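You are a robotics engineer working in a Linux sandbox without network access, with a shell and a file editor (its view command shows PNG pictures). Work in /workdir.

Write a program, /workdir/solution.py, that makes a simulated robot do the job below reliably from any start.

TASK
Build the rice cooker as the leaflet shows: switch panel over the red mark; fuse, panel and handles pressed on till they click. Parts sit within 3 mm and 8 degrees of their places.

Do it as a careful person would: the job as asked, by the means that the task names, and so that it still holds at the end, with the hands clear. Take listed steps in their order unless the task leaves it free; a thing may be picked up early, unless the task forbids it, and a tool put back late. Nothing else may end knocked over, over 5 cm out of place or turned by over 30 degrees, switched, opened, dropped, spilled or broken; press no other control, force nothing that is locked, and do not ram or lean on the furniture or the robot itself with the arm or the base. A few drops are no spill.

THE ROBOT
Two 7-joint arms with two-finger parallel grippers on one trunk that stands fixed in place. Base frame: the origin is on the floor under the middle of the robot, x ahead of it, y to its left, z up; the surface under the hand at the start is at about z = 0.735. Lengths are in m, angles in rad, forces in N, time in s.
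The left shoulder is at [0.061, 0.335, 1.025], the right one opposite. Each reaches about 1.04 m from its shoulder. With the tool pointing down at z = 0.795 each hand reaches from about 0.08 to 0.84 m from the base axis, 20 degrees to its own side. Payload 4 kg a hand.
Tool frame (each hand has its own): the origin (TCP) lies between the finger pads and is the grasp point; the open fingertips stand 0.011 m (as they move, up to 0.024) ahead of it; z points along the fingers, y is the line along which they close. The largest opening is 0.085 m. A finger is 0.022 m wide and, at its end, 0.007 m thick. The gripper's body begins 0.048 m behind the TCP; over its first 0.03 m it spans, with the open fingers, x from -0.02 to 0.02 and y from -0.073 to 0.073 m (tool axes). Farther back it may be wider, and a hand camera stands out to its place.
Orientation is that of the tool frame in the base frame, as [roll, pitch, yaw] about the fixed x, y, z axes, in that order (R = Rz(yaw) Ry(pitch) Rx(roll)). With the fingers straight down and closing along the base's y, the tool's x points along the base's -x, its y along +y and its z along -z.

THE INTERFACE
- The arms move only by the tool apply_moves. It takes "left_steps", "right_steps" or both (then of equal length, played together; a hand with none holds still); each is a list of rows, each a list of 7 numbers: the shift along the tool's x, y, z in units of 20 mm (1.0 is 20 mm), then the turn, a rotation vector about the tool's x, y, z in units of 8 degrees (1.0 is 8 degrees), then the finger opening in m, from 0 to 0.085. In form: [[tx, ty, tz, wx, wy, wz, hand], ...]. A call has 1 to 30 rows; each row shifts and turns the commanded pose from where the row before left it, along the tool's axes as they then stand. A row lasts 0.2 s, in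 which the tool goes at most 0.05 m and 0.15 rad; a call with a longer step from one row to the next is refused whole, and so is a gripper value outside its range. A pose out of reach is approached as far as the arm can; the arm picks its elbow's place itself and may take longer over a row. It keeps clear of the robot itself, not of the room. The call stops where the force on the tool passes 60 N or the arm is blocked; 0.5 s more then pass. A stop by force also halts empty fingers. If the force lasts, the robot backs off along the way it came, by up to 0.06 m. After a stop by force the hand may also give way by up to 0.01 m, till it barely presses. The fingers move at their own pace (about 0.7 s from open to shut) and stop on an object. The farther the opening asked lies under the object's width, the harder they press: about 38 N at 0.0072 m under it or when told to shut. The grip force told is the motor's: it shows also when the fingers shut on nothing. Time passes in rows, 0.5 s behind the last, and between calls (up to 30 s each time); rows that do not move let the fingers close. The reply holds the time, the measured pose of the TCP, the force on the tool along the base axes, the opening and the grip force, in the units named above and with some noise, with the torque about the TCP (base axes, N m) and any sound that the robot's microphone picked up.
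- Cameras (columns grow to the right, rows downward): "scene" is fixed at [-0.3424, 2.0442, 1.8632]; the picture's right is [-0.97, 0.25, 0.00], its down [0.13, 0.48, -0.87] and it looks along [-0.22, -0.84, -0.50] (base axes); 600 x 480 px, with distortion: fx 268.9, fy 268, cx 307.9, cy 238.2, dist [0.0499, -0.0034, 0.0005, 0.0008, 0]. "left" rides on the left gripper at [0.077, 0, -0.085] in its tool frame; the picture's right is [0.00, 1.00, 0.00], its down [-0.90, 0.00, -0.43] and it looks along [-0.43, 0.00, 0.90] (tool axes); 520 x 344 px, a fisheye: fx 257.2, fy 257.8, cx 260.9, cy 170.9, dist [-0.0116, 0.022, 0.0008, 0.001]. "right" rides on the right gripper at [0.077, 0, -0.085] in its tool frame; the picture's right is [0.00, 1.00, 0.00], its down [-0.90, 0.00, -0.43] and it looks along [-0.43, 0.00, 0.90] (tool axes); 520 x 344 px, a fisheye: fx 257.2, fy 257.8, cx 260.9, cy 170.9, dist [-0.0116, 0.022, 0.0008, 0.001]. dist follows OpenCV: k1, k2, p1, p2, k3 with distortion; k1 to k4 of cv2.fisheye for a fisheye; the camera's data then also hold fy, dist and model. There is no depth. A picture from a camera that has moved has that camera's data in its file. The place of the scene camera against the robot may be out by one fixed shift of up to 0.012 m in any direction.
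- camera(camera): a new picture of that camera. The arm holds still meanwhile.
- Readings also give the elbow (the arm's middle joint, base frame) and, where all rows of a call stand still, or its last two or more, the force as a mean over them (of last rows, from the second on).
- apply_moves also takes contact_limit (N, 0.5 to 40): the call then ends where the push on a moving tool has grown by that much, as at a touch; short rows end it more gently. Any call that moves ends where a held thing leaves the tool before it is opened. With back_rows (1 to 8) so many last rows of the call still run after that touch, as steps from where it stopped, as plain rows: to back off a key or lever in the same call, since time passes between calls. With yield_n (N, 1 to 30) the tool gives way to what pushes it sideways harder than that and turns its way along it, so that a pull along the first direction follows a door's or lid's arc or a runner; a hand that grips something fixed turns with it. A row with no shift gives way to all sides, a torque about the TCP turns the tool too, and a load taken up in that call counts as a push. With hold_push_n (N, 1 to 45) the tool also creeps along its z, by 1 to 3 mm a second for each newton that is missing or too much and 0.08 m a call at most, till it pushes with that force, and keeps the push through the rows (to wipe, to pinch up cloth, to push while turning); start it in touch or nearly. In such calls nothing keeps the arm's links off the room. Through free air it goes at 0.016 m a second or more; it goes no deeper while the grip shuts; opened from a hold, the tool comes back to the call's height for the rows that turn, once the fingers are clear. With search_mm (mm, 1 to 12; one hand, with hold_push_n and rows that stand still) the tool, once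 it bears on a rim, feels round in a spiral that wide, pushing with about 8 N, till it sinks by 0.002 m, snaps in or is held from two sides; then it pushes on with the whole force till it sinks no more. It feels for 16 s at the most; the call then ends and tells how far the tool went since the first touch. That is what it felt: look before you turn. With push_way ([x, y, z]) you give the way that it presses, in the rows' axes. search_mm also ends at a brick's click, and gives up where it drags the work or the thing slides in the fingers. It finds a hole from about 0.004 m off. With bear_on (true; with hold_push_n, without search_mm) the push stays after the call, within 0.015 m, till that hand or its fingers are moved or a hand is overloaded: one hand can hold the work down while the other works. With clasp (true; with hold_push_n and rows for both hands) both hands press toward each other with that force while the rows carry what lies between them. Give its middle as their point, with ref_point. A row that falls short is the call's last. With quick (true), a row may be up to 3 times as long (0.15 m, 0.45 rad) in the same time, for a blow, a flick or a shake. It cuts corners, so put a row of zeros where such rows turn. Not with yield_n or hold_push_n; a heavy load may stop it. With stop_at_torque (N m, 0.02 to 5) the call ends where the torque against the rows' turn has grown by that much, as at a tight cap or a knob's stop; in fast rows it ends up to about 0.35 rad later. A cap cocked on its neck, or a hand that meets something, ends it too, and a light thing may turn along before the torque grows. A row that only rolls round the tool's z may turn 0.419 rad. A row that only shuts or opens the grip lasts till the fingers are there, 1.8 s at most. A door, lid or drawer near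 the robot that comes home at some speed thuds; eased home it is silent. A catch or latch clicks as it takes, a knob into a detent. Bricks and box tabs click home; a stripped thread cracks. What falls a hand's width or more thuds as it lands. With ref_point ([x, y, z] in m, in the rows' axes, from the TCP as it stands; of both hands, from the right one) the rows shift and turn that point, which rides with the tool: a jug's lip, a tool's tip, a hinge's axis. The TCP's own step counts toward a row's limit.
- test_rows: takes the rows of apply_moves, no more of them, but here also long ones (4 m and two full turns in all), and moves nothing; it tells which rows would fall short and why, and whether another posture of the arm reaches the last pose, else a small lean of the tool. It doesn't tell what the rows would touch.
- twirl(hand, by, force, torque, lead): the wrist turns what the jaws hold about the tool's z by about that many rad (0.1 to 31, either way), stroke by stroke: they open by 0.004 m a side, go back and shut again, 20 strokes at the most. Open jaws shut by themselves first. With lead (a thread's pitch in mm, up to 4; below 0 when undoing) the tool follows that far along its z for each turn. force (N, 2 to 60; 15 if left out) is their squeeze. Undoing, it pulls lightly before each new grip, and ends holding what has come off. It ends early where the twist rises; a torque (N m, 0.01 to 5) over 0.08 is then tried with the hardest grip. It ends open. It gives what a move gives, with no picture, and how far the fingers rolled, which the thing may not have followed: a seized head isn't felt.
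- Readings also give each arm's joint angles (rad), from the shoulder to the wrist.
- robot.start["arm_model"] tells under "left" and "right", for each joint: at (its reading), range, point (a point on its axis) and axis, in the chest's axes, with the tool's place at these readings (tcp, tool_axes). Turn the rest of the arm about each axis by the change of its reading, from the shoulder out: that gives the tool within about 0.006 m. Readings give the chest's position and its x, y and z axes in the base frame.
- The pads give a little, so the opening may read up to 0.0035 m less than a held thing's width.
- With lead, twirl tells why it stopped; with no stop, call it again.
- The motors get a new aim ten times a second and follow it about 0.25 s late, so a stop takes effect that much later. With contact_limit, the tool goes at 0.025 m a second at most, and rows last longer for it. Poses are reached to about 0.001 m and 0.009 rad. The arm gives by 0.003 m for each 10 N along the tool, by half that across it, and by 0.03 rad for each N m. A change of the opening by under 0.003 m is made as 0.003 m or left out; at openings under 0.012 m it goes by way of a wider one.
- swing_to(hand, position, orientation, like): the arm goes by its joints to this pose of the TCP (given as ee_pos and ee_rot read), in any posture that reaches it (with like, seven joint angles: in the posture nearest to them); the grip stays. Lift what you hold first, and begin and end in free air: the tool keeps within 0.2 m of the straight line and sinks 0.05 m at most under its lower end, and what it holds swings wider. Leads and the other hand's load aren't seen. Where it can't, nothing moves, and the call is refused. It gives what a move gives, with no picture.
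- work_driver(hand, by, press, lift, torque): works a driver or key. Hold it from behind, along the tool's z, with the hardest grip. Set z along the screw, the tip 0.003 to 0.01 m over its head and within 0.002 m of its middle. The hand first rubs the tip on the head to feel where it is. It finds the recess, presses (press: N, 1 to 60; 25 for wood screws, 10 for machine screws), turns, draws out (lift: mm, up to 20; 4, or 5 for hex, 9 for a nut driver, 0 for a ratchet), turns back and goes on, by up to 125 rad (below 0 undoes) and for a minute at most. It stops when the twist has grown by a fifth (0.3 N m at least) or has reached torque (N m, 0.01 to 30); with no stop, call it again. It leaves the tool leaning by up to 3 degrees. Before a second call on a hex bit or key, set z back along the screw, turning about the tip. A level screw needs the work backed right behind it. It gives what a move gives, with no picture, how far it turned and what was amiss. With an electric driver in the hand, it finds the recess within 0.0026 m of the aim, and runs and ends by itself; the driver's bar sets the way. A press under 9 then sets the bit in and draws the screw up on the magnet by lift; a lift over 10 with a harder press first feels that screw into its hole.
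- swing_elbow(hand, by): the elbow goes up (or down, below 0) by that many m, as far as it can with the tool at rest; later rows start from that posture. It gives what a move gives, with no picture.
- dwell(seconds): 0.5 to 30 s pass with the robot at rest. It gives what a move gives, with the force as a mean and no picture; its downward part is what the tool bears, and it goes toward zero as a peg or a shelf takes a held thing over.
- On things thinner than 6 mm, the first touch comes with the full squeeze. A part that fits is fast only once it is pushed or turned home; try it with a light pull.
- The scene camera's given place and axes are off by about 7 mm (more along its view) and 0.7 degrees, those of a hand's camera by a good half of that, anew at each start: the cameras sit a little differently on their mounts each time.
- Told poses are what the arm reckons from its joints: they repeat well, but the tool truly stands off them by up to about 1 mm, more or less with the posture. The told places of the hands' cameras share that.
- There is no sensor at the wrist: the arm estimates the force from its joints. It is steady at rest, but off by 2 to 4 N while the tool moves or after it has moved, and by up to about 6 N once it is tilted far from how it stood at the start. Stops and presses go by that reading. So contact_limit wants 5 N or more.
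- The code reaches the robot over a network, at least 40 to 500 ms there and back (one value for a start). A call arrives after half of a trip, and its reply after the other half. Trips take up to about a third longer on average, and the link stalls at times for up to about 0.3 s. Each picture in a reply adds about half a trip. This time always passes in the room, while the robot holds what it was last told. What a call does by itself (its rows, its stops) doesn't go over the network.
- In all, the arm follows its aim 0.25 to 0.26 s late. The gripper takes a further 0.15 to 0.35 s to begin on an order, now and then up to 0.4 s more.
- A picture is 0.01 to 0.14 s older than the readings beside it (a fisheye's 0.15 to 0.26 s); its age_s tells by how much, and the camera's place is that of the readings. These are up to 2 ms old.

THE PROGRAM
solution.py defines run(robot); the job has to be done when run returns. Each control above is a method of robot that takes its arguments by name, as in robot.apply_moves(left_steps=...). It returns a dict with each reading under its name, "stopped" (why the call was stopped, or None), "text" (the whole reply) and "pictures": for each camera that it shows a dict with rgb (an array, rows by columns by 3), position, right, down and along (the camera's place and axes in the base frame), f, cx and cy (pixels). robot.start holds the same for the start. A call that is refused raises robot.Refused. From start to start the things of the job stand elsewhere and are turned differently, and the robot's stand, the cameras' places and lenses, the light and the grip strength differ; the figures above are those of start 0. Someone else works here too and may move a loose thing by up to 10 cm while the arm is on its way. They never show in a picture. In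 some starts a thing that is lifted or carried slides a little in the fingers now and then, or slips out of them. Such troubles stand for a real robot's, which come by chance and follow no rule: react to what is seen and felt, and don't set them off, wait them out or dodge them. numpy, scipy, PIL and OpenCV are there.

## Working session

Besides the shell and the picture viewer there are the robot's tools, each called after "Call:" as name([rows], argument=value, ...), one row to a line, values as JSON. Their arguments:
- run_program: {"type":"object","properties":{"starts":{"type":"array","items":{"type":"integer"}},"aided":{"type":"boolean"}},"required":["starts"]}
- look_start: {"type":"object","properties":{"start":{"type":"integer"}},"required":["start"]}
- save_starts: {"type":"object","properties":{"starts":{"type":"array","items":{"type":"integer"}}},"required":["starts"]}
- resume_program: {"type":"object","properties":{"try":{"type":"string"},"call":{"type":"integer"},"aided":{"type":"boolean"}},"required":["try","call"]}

Start 0 reads:
time_s: 0.0
left_ee_pos: [0.5301, 0.1189, 0.9844]
left_ee_rot: [3.141, 0.0, -3.141]
left_ft_force: [0.0, 0.0, 0.0]
left_torque: [0.0, 0.0, 0.0]
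left_opening: 0.0853
left_grip_force: 0.1
left_joint angles: [0.103, 0.602, -0.56, 1.318, 0.316, 1.309, 2.475]
left_elbow: [0.2951, 0.3119, 1.3729]
right_ee_pos: [0.5224, -0.347, 0.9963]
right_ee_rot: [-3.142, 0.002, -3.14]
right_ft_force: [0.0, 0.0, 0.0]
right_torque: [0.0, 0.0, 0.0]
right_opening: 0.0853
right_grip_force: 0.0
right_joint angles: [0.527, 0.499, 0.887, 1.531, -0.396, 1.299, -2.733]
right_elbow: [0.242, -0.2332, 1.392]
chest position: [0.0001, 0.0, 1.0248]
chest axes: [[1.0, 0.0, 0.0], [0.0, 1.0, 0.0], [0.0, 0.0, 1.0]]
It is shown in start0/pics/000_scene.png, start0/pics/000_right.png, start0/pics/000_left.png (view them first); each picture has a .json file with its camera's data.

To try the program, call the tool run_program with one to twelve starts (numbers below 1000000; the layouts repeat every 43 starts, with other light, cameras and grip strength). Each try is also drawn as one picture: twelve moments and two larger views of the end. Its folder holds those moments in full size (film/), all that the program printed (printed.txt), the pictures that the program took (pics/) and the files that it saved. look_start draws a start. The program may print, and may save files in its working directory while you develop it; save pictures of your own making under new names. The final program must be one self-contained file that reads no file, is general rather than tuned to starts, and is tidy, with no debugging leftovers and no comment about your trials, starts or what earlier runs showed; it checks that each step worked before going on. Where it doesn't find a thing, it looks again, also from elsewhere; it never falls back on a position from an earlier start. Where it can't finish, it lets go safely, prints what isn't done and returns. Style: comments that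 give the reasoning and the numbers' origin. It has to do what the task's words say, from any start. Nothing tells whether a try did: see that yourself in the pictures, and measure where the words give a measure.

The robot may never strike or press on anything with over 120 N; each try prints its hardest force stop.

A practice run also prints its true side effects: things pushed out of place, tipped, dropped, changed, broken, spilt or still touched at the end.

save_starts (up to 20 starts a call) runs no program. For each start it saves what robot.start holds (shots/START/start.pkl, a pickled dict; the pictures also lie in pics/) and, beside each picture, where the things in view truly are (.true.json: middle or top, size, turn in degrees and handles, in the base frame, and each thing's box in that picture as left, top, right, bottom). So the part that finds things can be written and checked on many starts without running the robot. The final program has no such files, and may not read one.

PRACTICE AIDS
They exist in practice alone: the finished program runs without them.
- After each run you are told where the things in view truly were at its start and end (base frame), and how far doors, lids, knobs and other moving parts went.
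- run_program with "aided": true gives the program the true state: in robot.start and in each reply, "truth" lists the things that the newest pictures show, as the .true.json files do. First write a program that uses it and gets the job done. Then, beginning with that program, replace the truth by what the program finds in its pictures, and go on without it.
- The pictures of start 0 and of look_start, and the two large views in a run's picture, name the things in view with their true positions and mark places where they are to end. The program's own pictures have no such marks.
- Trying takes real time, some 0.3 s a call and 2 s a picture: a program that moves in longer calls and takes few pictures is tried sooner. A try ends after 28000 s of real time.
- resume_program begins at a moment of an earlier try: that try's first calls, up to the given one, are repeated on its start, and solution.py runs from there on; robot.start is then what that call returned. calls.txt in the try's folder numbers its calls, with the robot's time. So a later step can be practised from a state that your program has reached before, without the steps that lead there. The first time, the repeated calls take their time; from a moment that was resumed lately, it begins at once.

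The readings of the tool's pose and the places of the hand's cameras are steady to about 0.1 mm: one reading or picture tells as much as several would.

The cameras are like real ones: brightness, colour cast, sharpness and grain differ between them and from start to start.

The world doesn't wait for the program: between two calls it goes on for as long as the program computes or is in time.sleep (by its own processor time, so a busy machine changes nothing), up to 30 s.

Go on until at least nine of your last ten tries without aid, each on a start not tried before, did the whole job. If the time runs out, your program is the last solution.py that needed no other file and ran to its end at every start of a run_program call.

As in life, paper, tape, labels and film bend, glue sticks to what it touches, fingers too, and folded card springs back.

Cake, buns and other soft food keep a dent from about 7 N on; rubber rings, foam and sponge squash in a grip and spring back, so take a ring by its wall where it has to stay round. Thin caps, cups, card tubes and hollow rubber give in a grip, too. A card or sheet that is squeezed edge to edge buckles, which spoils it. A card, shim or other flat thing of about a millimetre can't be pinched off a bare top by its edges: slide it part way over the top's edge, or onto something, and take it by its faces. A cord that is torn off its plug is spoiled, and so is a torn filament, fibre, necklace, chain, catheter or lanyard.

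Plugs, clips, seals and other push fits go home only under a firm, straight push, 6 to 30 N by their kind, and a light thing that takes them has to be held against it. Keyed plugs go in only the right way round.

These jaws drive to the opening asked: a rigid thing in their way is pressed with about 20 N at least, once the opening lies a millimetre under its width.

```bash
cd /workdir; ls -laR . | head -50; cat start0/pics/*.json; nproc; free -g; python3 -c "import cv2, numpy, scipy; print(cv2.__version__, numpy.__version__, scipy.__version__)"; pip list 2>/dev/null
```

```text
.:
total 16
drwxr-xr-x  4 agent agent 4096 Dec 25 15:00 .
drwxr-xr-x 22 root  root  4096 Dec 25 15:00 ..
drwxr-xr-x  2 agent agent 4096 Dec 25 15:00 pics
drwxr-xr-x  3 agent agent 4096 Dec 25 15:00 start0

./pics:
total 8
drwxr-xr-x 2 agent agent 4096 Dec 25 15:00 .
drwxr-xr-x 4 agent agent 4096 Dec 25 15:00 ..

./start0:
total 12
drwxr-xr-x 3 agent agent 4096 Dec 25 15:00 .
drwxr-xr-x 4 agent agent 4096 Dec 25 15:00 ..
drwxr-xr-x 2 agent agent 4096 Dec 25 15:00 pics

./start0/pics:
total 1108
drwxr-xr-x 2 agent agent   4096 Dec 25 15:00 .
drwxr-xr-x 3 agent agent   4096 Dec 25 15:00 ..
-rw-r--r-- 1 agent agent    268 Jan  1  1970 000_left.json
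-rw-r--r-- 1 agent agent 278921 Jan  1  1970 000_left.png
-rw-r--r-- 1 agent agent    268 Jan  1  1970 000_right.json
-rw-r--r-- 1 agent agent 290427 Jan  1  1970 000_right.png
-rw-r--r-- 1 agent agent    276 Jan  1  1970 000_scene.json
-rw-r--r-- 1 agent agent 537355 Jan  1  1970 000_scene.png
{"position": [0.4538, 0.1197, 1.0691], "right": [-0.0013, 1.0, -0.0002], "down": [0.903, 0.0012, 0.4295], "along": [0.4295, 0.0003, -0.903], "f": 257.2, "cx": 260.9, "cy": 170.9, "fy": 257.8, "dist": [-0.0116, 0.022, 0.0008, 0.001], "model": "fisheye", "age_s": 0.194}{"position": [0.4454, -0.3473, 1.0805], "right": [-0.0026, 1.0, -0.0002], "down": [0.9018, 0.0024, 0.432], "along": [0.432, 0.001, -0.9018], "f": 257.2, "cx": 260.9, "cy": 170.9, "fy": 257.8, "dist": [-0.0116, 0.022, 0.0008, 0.001], "model": "fisheye", "age_s": 0.208}{"position": [-0.3424, 2.0442, 1.8632], "right": [-0.968, 0.2508, 0.0], "down": [0.1252, 0.4834, -0.8664], "along": [-0.2173, -0.8387, -0.4993], "f": 268.9, "cx": 307.9, "cy": 238.2, "fy": 268.0, "dist": [0.0499, -0.0034, 0.0005, 0.0008, 0], "model": "radial", "age_s": 0.098}2
               total        used        free      shared  buff/cache   available
Mem:               3           0           3           0           0           3
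Swap:              0           0           0
4.12.0 2.3.5 1.16.1
```

View /workdir/start0/pics/000_scene.png

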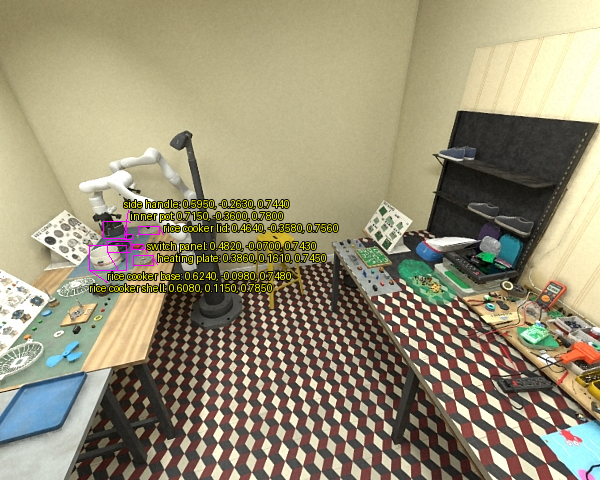

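View /workdir/start0/pics/000_left.png

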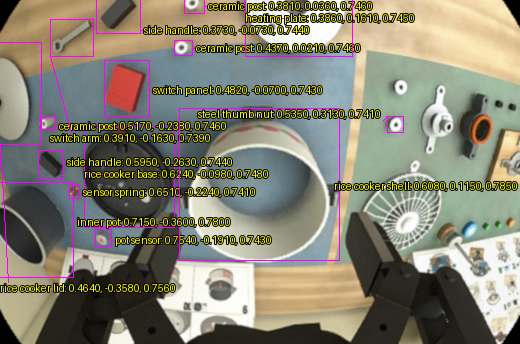

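View /workdir/start0/pics/000_right.png

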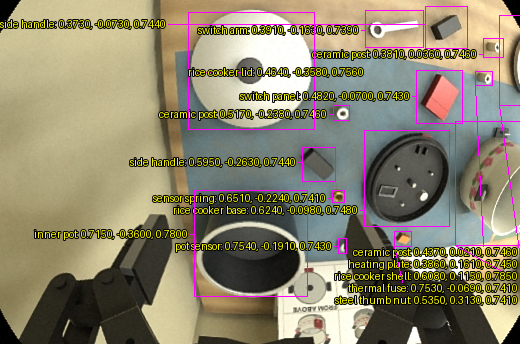

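Call:
save_starts(starts=[0,1,2,3,4,5,6,7,8,9,10,11,12,13,14,15,16,17,18,19])

```text
shots/0: start.pkl, pics/000_scene.true.json, pics/000_right.true.json, pics/000_left.true.json
shots/1: start.pkl, pics/000_scene.true.json, pics/000_right.true.json, pics/000_left.true.json
shots/2: start.pkl, pics/000_scene.true.json, pics/000_right.true.json, pics/000_left.true.json
shots/3: start.pkl, pics/000_scene.true.json, pics/000_right.true.json, pics/000_left.true.json
shots/4: start.pkl, pics/000_scene.true.json, pics/000_right.true.json, pics/000_left.true.json
shots/5: start.pkl, pics/000_scene.true.json, pics/000_right.true.json, pics/000_left.true.json
shots/6: start.pkl, pics/000_scene.true.json, pics/000_right.true.json, pics/000_left.true.json
shots/7: start.pkl, pics/000_scene.true.json, pics/000_right.true.json, pics/000_left.true.json
shots/8: start.pkl, pics/000_scene.true.json, pics/000_right.true.json, pics/000_left.true.json
shots/9: start.pkl, pics/000_scene.true.json, pics/000_right.true.json, pics/000_left.true.json
shots/10: start.pkl, pics/000_scene.true.json, pics/000_right.true.json, pics/000_left.true.json
shots/11: start.pkl, pics/000_scene.true.json, pics/000_right.true.json, pics/000_left.true.json
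shots/12: start.pkl, pics/000_scene.true.json, pics/000_right.true.json, pics/000_left.true.json
shots/13: start.pkl, pics/000_scene.true.json, pics/000_right.true.json, pics/000_left.true.json
shots/14: start.pkl, pics/000_scene.true.json, pics/000_right.true.json, pics/000_left.true.json
shots/15: start.pkl, pics/000_scene.true.json, pics/000_right.true.json, pics/000_left.true.json
shots/16: start.pkl, pics/000_scene.true.json, pics/000_right.true.json, pics/000_left.true.json
shots/17: start.pkl, pics/000_scene.true.json, pics/000_right.true.json, pics/000_left.true.json
shots/18: start.pkl, pics/000_scene.true.json, pics/000_right.true.json, pics/000_left.true.json
shots/19: start.pkl, pics/000_scene.true.json, pics/000_right.true.json, pics/000_left.true.json
```

Call:
look_start(start=1)

```text
time_s: 0.0
left_ee_pos: [0.5367, 0.0827, 1.0154]
left_ee_rot: [3.14, -0.002, 3.142]
left_ft_force: [0.0, 0.0, 0.0]
left_torque: [0.0, 0.0, 0.0]
left_opening: 0.0851
left_grip_force: 0.0
left_joint angles: [0.239, 0.616, -0.461, 1.157, 0.262, 1.424, 2.478]
left_elbow: [0.296, 0.279, 1.3699]
right_ee_pos: [0.5359, -0.3247, 0.999]
right_ee_rot: [3.141, 0.0, -3.14]
right_ft_force: [0.0, 0.0, 0.0]
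right_torque: [0.0, 0.0, 0.0]
right_opening: 0.0851
right_grip_force: 0.0
right_joint angles: [0.529, 0.517, 0.838, 1.475, -0.389, 1.321, -2.801]
right_elbow: [0.2472, -0.23, 1.388]
chest position: [0.0001, -0.0001, 1.0247]
chest axes: [[1.0, 0.0, 0.0], [0.0, 1.0, 0.0], [0.0, 0.0, 1.0]]
pictures: runs/002_start1/pics/000_scene.png, runs/002_start1/pics/000_right.png, runs/002_start1/pics/000_left.png
```

```bash
cd /workdir; ls -R shots/0 runs; cat shots/0/pics/000_left.true.json; echo; cat shots/0/pics/000_right.true.json; echo; cat shots/0/pics/000_scene.true.json; python3 -c "
import pickle
s=pickle.load(open('shots/0/start.pkl','rb'))
for k,v in s.items():
    if k!='pictures': print(k,repr(v))
for k,v in s['pictures'].items():
    print(k,{a:(b if a!='rgb' else b.shape) for a,b in v.items()})
"
```

```text
runs:
002_start1

runs/002_start1:
pics

runs/002_start1/pics:
000_left.json
000_left.png
000_right.json
000_right.png
000_scene.json
000_scene.png

shots/0:
pics
start.pkl

shots/0/pics:
000_left.json
000_left.png
000_left.true.json
000_right.json
000_right.png
000_right.true.json
000_scene.json
000_scene.png
000_scene.true.json
{"time_s": 0.0, "things": [{"name": "rice cooker base", "centre": [0.624, -0.098, 0.748], "size": [0.162, 0.163, 0.026], "yaw": -98.0, "tilt": 0, "foot_top_z": [0.735, 0.761], "box": [84, 127, 174, 227]}, {"name": "ceramic post", "centre": [0.381, 0.036, 0.746], "size": [0.016, 0.015, 0.022], "yaw": 8.0, "tilt": 0, "foot_top_z": [0.735, 0.757], "box": [184, -5, 204, 13]}, {"name": "ceramic post", "centre": [0.437, 0.021, 0.746], "size": [0.016, 0.015, 0.022], "yaw": 138.0, "tilt": 0, "foot_top_z": [0.735, 0.757], "box": [174, 40, 192, 55]}, {"name": "ceramic post", "centre": [0.517, -0.238, 0.746], "size": [0.016, 0.015, 0.022], "yaw":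 51.0, "tilt": 0, "foot_top_z": [0.735, 0.757], "box": [40, 116, 55, 129]}, {"name": "switch arm", "centre": [0.391, -0.163, 0.739], "size": [0.022, 0.078, 0.008], "yaw": -162.0, "tilt": 0, "foot_top_z": [0.735, 0.743], "box": [50, 19, 93, 56]}, {"name": "sensor spring", "centre": [0.651, -0.224, 0.741], "size": [0.017, 0.016, 0.012], "yaw": 68.0, "tilt": 0, "foot_top_z": [0.735, 0.747], "box": [69, 185, 79, 198]}, {"name": "heating plate", "centre": [0.386, 0.161, 0.745], "size": [0.12, 0.12, 0.019], "yaw": -135.0, "tilt": 0, "foot_top_z": [0.735, 0.754], "box": [245, -42, 352, 56]}, {"name": "pot sensor", "centre": [0.754, -0.191, 0.743], "size": [0.025, 0.025, 0.016], "yaw": -153.0, "tilt": 0, "foot_top_z": [0.735, 0.751], "box": [95, 229, 111, 246]}, {"name": "rice cooker shell", "centre": [0.608, 0.115, 0.785], "size": [0.203, 0.18, 0.1], "yaw": -89.0, "tilt": 0, "foot_top_z": [0.735, 0.835], "box": [179, 108, 339, 260]}, {"name": "inner pot", "centre": [0.715, -0.36, 0.78], "size": [0.154, 0.154, 0.089], "yaw": -90.0, "tilt": 0, "foot_top_z": [0.735, 0.824], "box": [-11, 182, 73, 277]}, {"name": "rice cooker lid", "centre": [0.464, -0.358, 0.756], "size": [0.156, 0.156, 0.042], "yaw": -97.0, "tilt": 0, "foot_top_z": [0.735, 0.777], "box": [-25, 42, 41, 144]}, {"name": "thermal fuse", "centre": [0.753, -0.069, 0.741], "size": [0.026, 0.012, 0.016], "yaw": 67.0, "tilt": 90, "foot_top_z": [0.735, 0.747]}, {"name": "switch panel", "centre": [0.482, -0.07, 0.743], "size": [0.046, 0.016, 0.056], "yaw": -115.0, "tilt": 90, "foot_top_z": [0.735, 0.751], "box": [104, 60, 149, 116]}, {"name": "side handle", "centre": [0.373, -0.073, 0.744], "size": [0.022, 0.046, 0.017], "yaw": -145.0, "tilt": 0, "foot_top_z": [0.735, 0.752], "box": [96, -10, 140, 33]}, {"name": "side handle",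 "centre": [0.595, -0.263, 0.744], "size": [0.022, 0.046, 0.017], "yaw": -42.0, "tilt": 0, "foot_top_z": [0.735, 0.752], "box": [38, 150, 63, 178]}, {"name": "steel thumb nut", "centre": [0.535, 0.313, 0.741], "size": [0.02, 0.02, 0.012], "yaw": -90.0, "tilt": 0, "foot_top_z": [0.735, 0.747], "box": [387, 116, 403, 132]}]}
{"time_s": 0.0, "things": [{"name": "rice cooker base", "centre": [0.624, -0.098, 0.748], "size": [0.162, 0.163, 0.026], "yaw": -98.0, "tilt": 0, "foot_top_z": [0.735, 0.761], "box": [364, 130, 449, 226]}, {"name": "ceramic post", "centre": [0.381, 0.036, 0.746], "size": [0.016, 0.015, 0.022], "yaw": 8.0, "tilt": 0, "foot_top_z": [0.735, 0.757], "box": [483, 38, 503, 57]}, {"name": "ceramic post", "centre": [0.437, 0.021, 0.746], "size": [0.016, 0.015, 0.022], "yaw": 138.0, "tilt": 0, "foot_top_z": [0.735, 0.757], "box": [475, 71, 492, 85]}, {"name": "ceramic post", "centre": [0.517, -0.238, 0.746], "size": [0.016, 0.015, 0.022], "yaw": 51.0, "tilt": 0, "foot_top_z": [0.735, 0.757], "box": [333, 105, 349, 120]}, {"name": "switch arm", "centre": [0.391, -0.163, 0.739], "size": [0.022, 0.078, 0.008], "yaw": -162.0, "tilt": 0, "foot_top_z": [0.735, 0.743], "box": [365, 10, 423, 47]}, {"name": "sensor spring", "centre": [0.651, -0.224, 0.741], "size": [0.017, 0.016, 0.012], "yaw": 68.0, "tilt": 0, "foot_top_z": [0.735, 0.747], "box": [332, 190, 344, 202]}, {"name": "heating plate", "centre": [0.386, 0.161, 0.745], "size": [0.12, 0.12, 0.019], "yaw": -135.0, "tilt": 0, "foot_top_z": [0.735, 0.754], "box": [499, 15, 556, 105]}, {"name": "pot sensor", "centre": [0.754, -0.191, 0.743], "size": [0.025, 0.025, 0.016], "yaw": -153.0, "tilt": 0, "foot_top_z": [0.735, 0.751], "box": [338, 238, 346, 253]}, {"name": "rice cooker shell", "centre": [0.608, 0.115, 0.785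], "size": [0.203, 0.18, 0.1], "yaw": -89.0, "tilt": 0, "foot_top_z": [0.735, 0.835], "box": [455, 121, 546, 245]}, {"name": "inner pot", "centre": [0.715, -0.36, 0.78], "size": [0.154, 0.154, 0.089], "yaw": -90.0, "tilt": 0, "foot_top_z": [0.735, 0.824], "box": [194, 190, 307, 296]}, {"name": "rice cooker lid", "centre": [0.464, -0.358, 0.756], "size": [0.156, 0.156, 0.042], "yaw": -97.0, "tilt": 0, "foot_top_z": [0.735, 0.777], "box": [188, 12, 314, 129]}, {"name": "thermal fuse", "centre": [0.753, -0.069, 0.741], "size": [0.026, 0.012, 0.016], "yaw": 67.0, "tilt": 90, "foot_top_z": [0.735, 0.747], "box": [394, 231, 411, 246]}, {"name": "switch panel", "centre": [0.482, -0.07, 0.743], "size": [0.046, 0.016, 0.056], "yaw": -115.0, "tilt": 90, "foot_top_z": [0.735, 0.751], "box": [416, 70, 462, 123]}, {"name": "side handle", "centre": [0.373, -0.073, 0.744], "size": [0.022, 0.046, 0.017], "yaw": -145.0, "tilt": 0, "foot_top_z": [0.735, 0.752], "box": [425, 6, 467, 48]}, {"name": "side handle", "centre": [0.595, -0.263, 0.744], "size": [0.022, 0.046, 0.017], "yaw": -42.0, "tilt": 0, "foot_top_z": [0.735, 0.752], "box": [302, 147, 335, 181]}, {"name": "steel thumb nut", "centre": [0.535, 0.313, 0.741], "size": [0.02, 0.02, 0.012], "yaw": -90.0, "tilt": 0, "foot_top_z": [0.735, 0.747], "box": [543, 137, 551, 147]}]}
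{"time_s": 0.0, "things": [{"name": "rice cooker base", "centre": [0.624, -0.098, 0.748], "size": [0.162, 0.163, 0.026], "yaw": -98.0, "tilt": 0, "foot_top_z": [0.735, 0.761], "box": [107, 241, 130, 252]}, {"name": "ceramic post", "centre": [0.381, 0.036, 0.746], "size": [0.016, 0.015, 0.022], "yaw": 8.0, "tilt": 0, "foot_top_z": [0.735, 0.757]}, {"name": "ceramic post", "centre": [0.437, 0.021, 0.746], "size": [0.016, 0.015, 0.022], "yaw": 138.0, "tilt": 0, "foot_top_z": [0.735, 0.757]}, {"name": "ceramic post", "centre": [0.517, -0.238, 0.746], "size": [0.016, 0.015, 0.022], "yaw": 51.0, "tilt": 0, "foot_top_z": [0.735, 0.757]}, {"name": "switch arm", "centre": [0.391, -0.163, 0.739], "size": [0.022, 0.078, 0.008], "yaw": -162.0, "tilt": 0, "foot_top_z": [0.735, 0.743]}, {"name": "sensor spring", "centre": [0.651, -0.224, 0.741], "size": [0.017, 0.016, 0.012], "yaw": 68.0, "tilt": 0, "foot_top_z": [0.735, 0.747]}, {"name": "heating plate", "centre": [0.386, 0.161, 0.745], "size": [0.12, 0.12, 0.019], "yaw": -135.0, "tilt": 0, "foot_top_z": [0.735, 0.754], "box": [133, 255, 153, 265]}, {"name": "pot sensor", "centre": [0.754, -0.191, 0.743], "size": [0.025, 0.025, 0.016], "yaw": -153.0, "tilt": 0, "foot_top_z": [0.735, 0.751]}, {"name": "rice cooker shell", "centre": [0.608, 0.115, 0.785], "size": [0.203, 0.18, 0.1], "yaw": -89.0, "tilt": 0, "foot_top_z": [0.735, 0.835], "box": [89, 245, 126, 270]}, {"name": "inner pot", "centre": [0.715, -0.36, 0.78], "size": [0.154, 0.154, 0.089], "yaw": -90.0, "tilt": 0, "foot_top_z": [0.735, 0.824], "box": [103, 221, 126, 238]}, {"name": "rice cooker lid", "centre": [0.464, -0.358, 0.756], "size": [0.156, 0.156, 0.042], "yaw": -97.0, "tilt": 0, "foot_top_z": [0.735, 0.777], "box": [138, 226, 159, 234]}, {"name": "thermal fuse", "centre":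 [0.753, -0.069, 0.741], "size": [0.026, 0.012, 0.016], "yaw": 67.0, "tilt": 90, "foot_top_z": [0.735, 0.747]}, {"name": "switch panel", "centre": [0.482, -0.07, 0.743], "size": [0.046, 0.016, 0.056], "yaw": -115.0, "tilt": 90, "foot_top_z": [0.735, 0.751], "box": [132, 244, 143, 249]}, {"name": "side handle", "centre": [0.373, -0.073, 0.744], "size": [0.022, 0.046, 0.017], "yaw": -145.0, "tilt": 0, "foot_top_z": [0.735, 0.752]}, {"name": "side handle", "centre": [0.595, -0.263, 0.744], "size": [0.022, 0.046, 0.017], "yaw": -42.0, "tilt": 0, "foot_top_z": [0.735, 0.752], "box": [124, 234, 132, 239]}, {"name": "steel thumb nut", "centre": [0.535, 0.313, 0.741], "size": [0.02, 0.02, 0.012], "yaw": -90.0, "tilt": 0, "foot_top_z": [0.735, 0.747]}]}stopped None
text 'time_s: 0.0\nleft_ee_pos: [0.5301, 0.1189, 0.9844]\nleft_ee_rot: [3.141, 0.0, -3.141]\nleft_ft_force: [0.0, 0.0, 0.0]\nleft_torque: [0.0, 0.0, 0.0]\nleft_opening: 0.0853\nleft_grip_force: 0.1\nleft_joint angles: [0.103, 0.602, -0.56, 1.318, 0.316, 1.309, 2.475]\nleft_elbow: [0.2951, 0.3119, 1.3729]\nright_ee_pos: [0.5224, -0.347, 0.9963]\nright_ee_rot: [-3.142, 0.002, -3.14]\nright_ft_force: [0.0, 0.0, 0.0]\nright_torque: [0.0, 0.0, 0.0]\nright_opening: 0.0853\nright_grip_force: 0.0\nright_joint angles: [0.527, 0.499, 0.887, 1.531, -0.396, 1.299, -2.733]\nright_elbow: [0.242, -0.2332, 1.392]\nchest position: [0.0001, 0.0, 1.0248]\nchest axes: [[1.0, 0.0, 0.0], [0.0, 1.0, 0.0], [0.0, 0.0, 1.0]]'
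time_s 0.0
left_ee_pos [0.5301, 0.1189, 0.9844]
left_ee_rot [3.141, 0.0, -3.141]
left_ft_force [0.0, 0.0, 0.0]
left_torque [0.0, 0.0, 0.0]
left_opening 0.0853
left_grip_force 0.1
left_joint angles [0.103, 0.602, -0.56, 1.318, 0.316, 1.309, 2.475]
left_elbow [0.2951, 0.3119, 1.3729]
right_ee_pos [0.5224, -0.347, 0.9963]
right_ee_rot [-3.142, 0.002, -3.14]
right_ft_force [0.0, 0.0, 0.0]
right_torque [0.0, 0.0, 0.0]
right_opening 0.0853
right_grip_force 0.0
right_joint angles [0.527, 0.499, 0.887, 1.531, -0.396, 1.299, -2.733]
right_elbow [0.242, -0.2332, 1.392]
chest position [0.0001, 0.0, 1.0248]
chest axes [[1.0, 0.0, 0.0], [0.0, 1.0, 0.0], [0.0, 0.0, 1.0]]
arm_model {'left': {'at': [0.10367, 0.60266, -0.5606, 1.31755, 0.3166, 1.3097, 2.4754], 'range': [[-3.05433, 3.05433], [-2.19911, 2.19911], [-3.05433, 3.05433], [0.03491, 2.53073], [-3.05433, 3.05433], [-2.04204, 2.04204], [-3.05433, 3.05433]], 'point': [[0.06, 0.33, -0.1284], [0.0606, 0.3353, 0.0], [0.1798, 0.3293, 0.1733], [0.2951, 0.3119, 0.3486], [0.4501, 0.1825, 0.2967], [0.5305, 0.1191, 0.2693], [0.5303, 0.1189, 0.1018]], 'axis': [[0.0, 0.0, -1.0], [0.1036, 0.9946, 0.0], [0.5638, -0.0587, 0.8239], [0.5234, 0.797, -0.3014], [0.7598, -0.5966, -0.2583], [0.6175, 0.7866, -0.0006], [-0.0005, -0.0004, -1.0]], 'slides': [False, False, False, False, False, False, False], 'tcp': [0.5302, 0.1189, -0.0402], 'tool_axes': [[-1.0, -0.0007, 0.0005], [-0.0007, 1.0, -0.0004], [-0.0005, -0.0004, -1.0]]}, 'right': {'at': [0.52709, 0.49864, 0.88698, 1.5303, -0.39584, 1.29905, -2.73319], 'range': [[-3.05433, 3.05433], [-2.19911, 2.19911], [-3.05433, 3.05433], [0.03491, 2.53073], [-3.05433, 3.05433], [-2.04204, 2.04204], [-3.05433, 3.05433]], 'point': [[0.06, -0.33, -0.1284], [0.0627, -0.3346, 0.0], [0.1529, -0.2895, 0.1848], [0.2415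, -0.2333, 0.3672], [0.4278, -0.307, 0.3093], [0.5217, -0.3472, 0.2811], [0.5222, -0.347, 0.1137]], 'axis': [[0.0, 0.0, 1.0], [-0.503, 0.8643, 0.0], [-0.4133, -0.2405, -0.8783], [0.2706, 0.8885, -0.3707], [-0.8855, 0.3808, 0.2662], [0.3953, 0.9186, 0.001], [-0.0025, 0.0, 1.0]], 'slides': [False, False, False, False, False, False, False], 'tcp': [0.5225, -0.347, -0.0284], 'tool_axes': [[-1.0, -0.0019, -0.0025], [-0.0019, 1.0, 0.0], [0.0025, 0.0, -1.0]]}}
scene {'position': array([-0.3424,  2.0442,  1.8632]), 'right': array([-0.968 ,  0.2508,  0.    ]), 'down': array([ 0.1252,  0.4834, -0.8664]), 'along': array([-0.2173, -0.8387, -0.4993]), 'f': 268.9, 'cx': 307.9, 'cy': 238.2, 'fy': 268.0, 'dist': array([ 0.0499, -0.0034,  0.0005,  0.0008,  0.    ]), 'model': 'radial', 'age_s': 0.098, 'rgb': (480, 600, 3)}
right {'position': array([ 0.4454, -0.3473,  1.0805]), 'right': array([-2.6e-03,  1.0e+00, -2.0e-04]), 'down': array([0.9018, 0.0024, 0.432 ]), 'along': array([ 0.432 ,  0.001 , -0.9018]), 'f': 257.2, 'cx': 260.9, 'cy': 170.9, 'fy': 257.8, 'dist': array([-0.0116,  0.022 ,  0.0008,  0.001 ]), 'model': 'fisheye', 'age_s': 0.208, 'rgb': (344, 520, 3)}
left {'position': array([0.4538, 0.1197, 1.0691]), 'right': array([-1.3e-03,  1.0e+00, -2.0e-04]), 'down': array([0.903 , 0.0012, 0.4295]), 'along': array([ 4.295e-01,  3.000e-04, -9.030e-01]), 'f': 257.2, 'cx': 260.9, 'cy': 170.9, 'fy': 257.8, 'dist': array([-0.0116,  0.022 ,  0.0008,  0.001 ]), 'model': 'fisheye', 'age_s': 0.194, 'rgb': (344, 520, 3)}
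```

```bash
cd /workdir; mkdir -p v; cat > mont.py <<'E'
import sys, cv2, numpy as np
def mont(ims, cols, scale=1):
    ims=[cv2.resize(i,None,fx=scale,fy=scale,interpolation=cv2.INTER_CUBIC) if scale!=1 else i for i in ims]
    h=max(i.shape[0] for i in ims); w=max(i.shape[1] for i in ims)
    rows=(len(ims)+cols-1)//cols
    out=np.zeros((rows*h,cols*w,3),np.uint8)
    for k,i in enumerate(ims):
        r,c=divmod(k,cols); out[r*h:r*h+i.shape[0],c*w:c*w+i.shape[1]]=i
    return out
if __name__=='__main__':
    out=sys.argv[1]; cols=int(sys.argv[2]); sc=float(sys.argv[3])
    cv2.imwrite(out,mont([cv2.imread(f) for f in sys.argv[4:]],cols,sc))
E
python3 - <<'E'
import pickle,cv2,numpy as np
from mont import mont
ims=[]
for s in range(20):
    d=pickle.load(open(f'shots/{s}/start.pkl','rb'))
    for c in ['right','left']:
        ims.append(d['pictures'][c]['rgb'][:,:,::-1].copy())
cv2.imwrite('v/a.png',mont(ims[:2],1,2.5))
cv2.imwrite('v/b.png',mont(ims[2:14],4,1))
E
```

```text
(no output)
```

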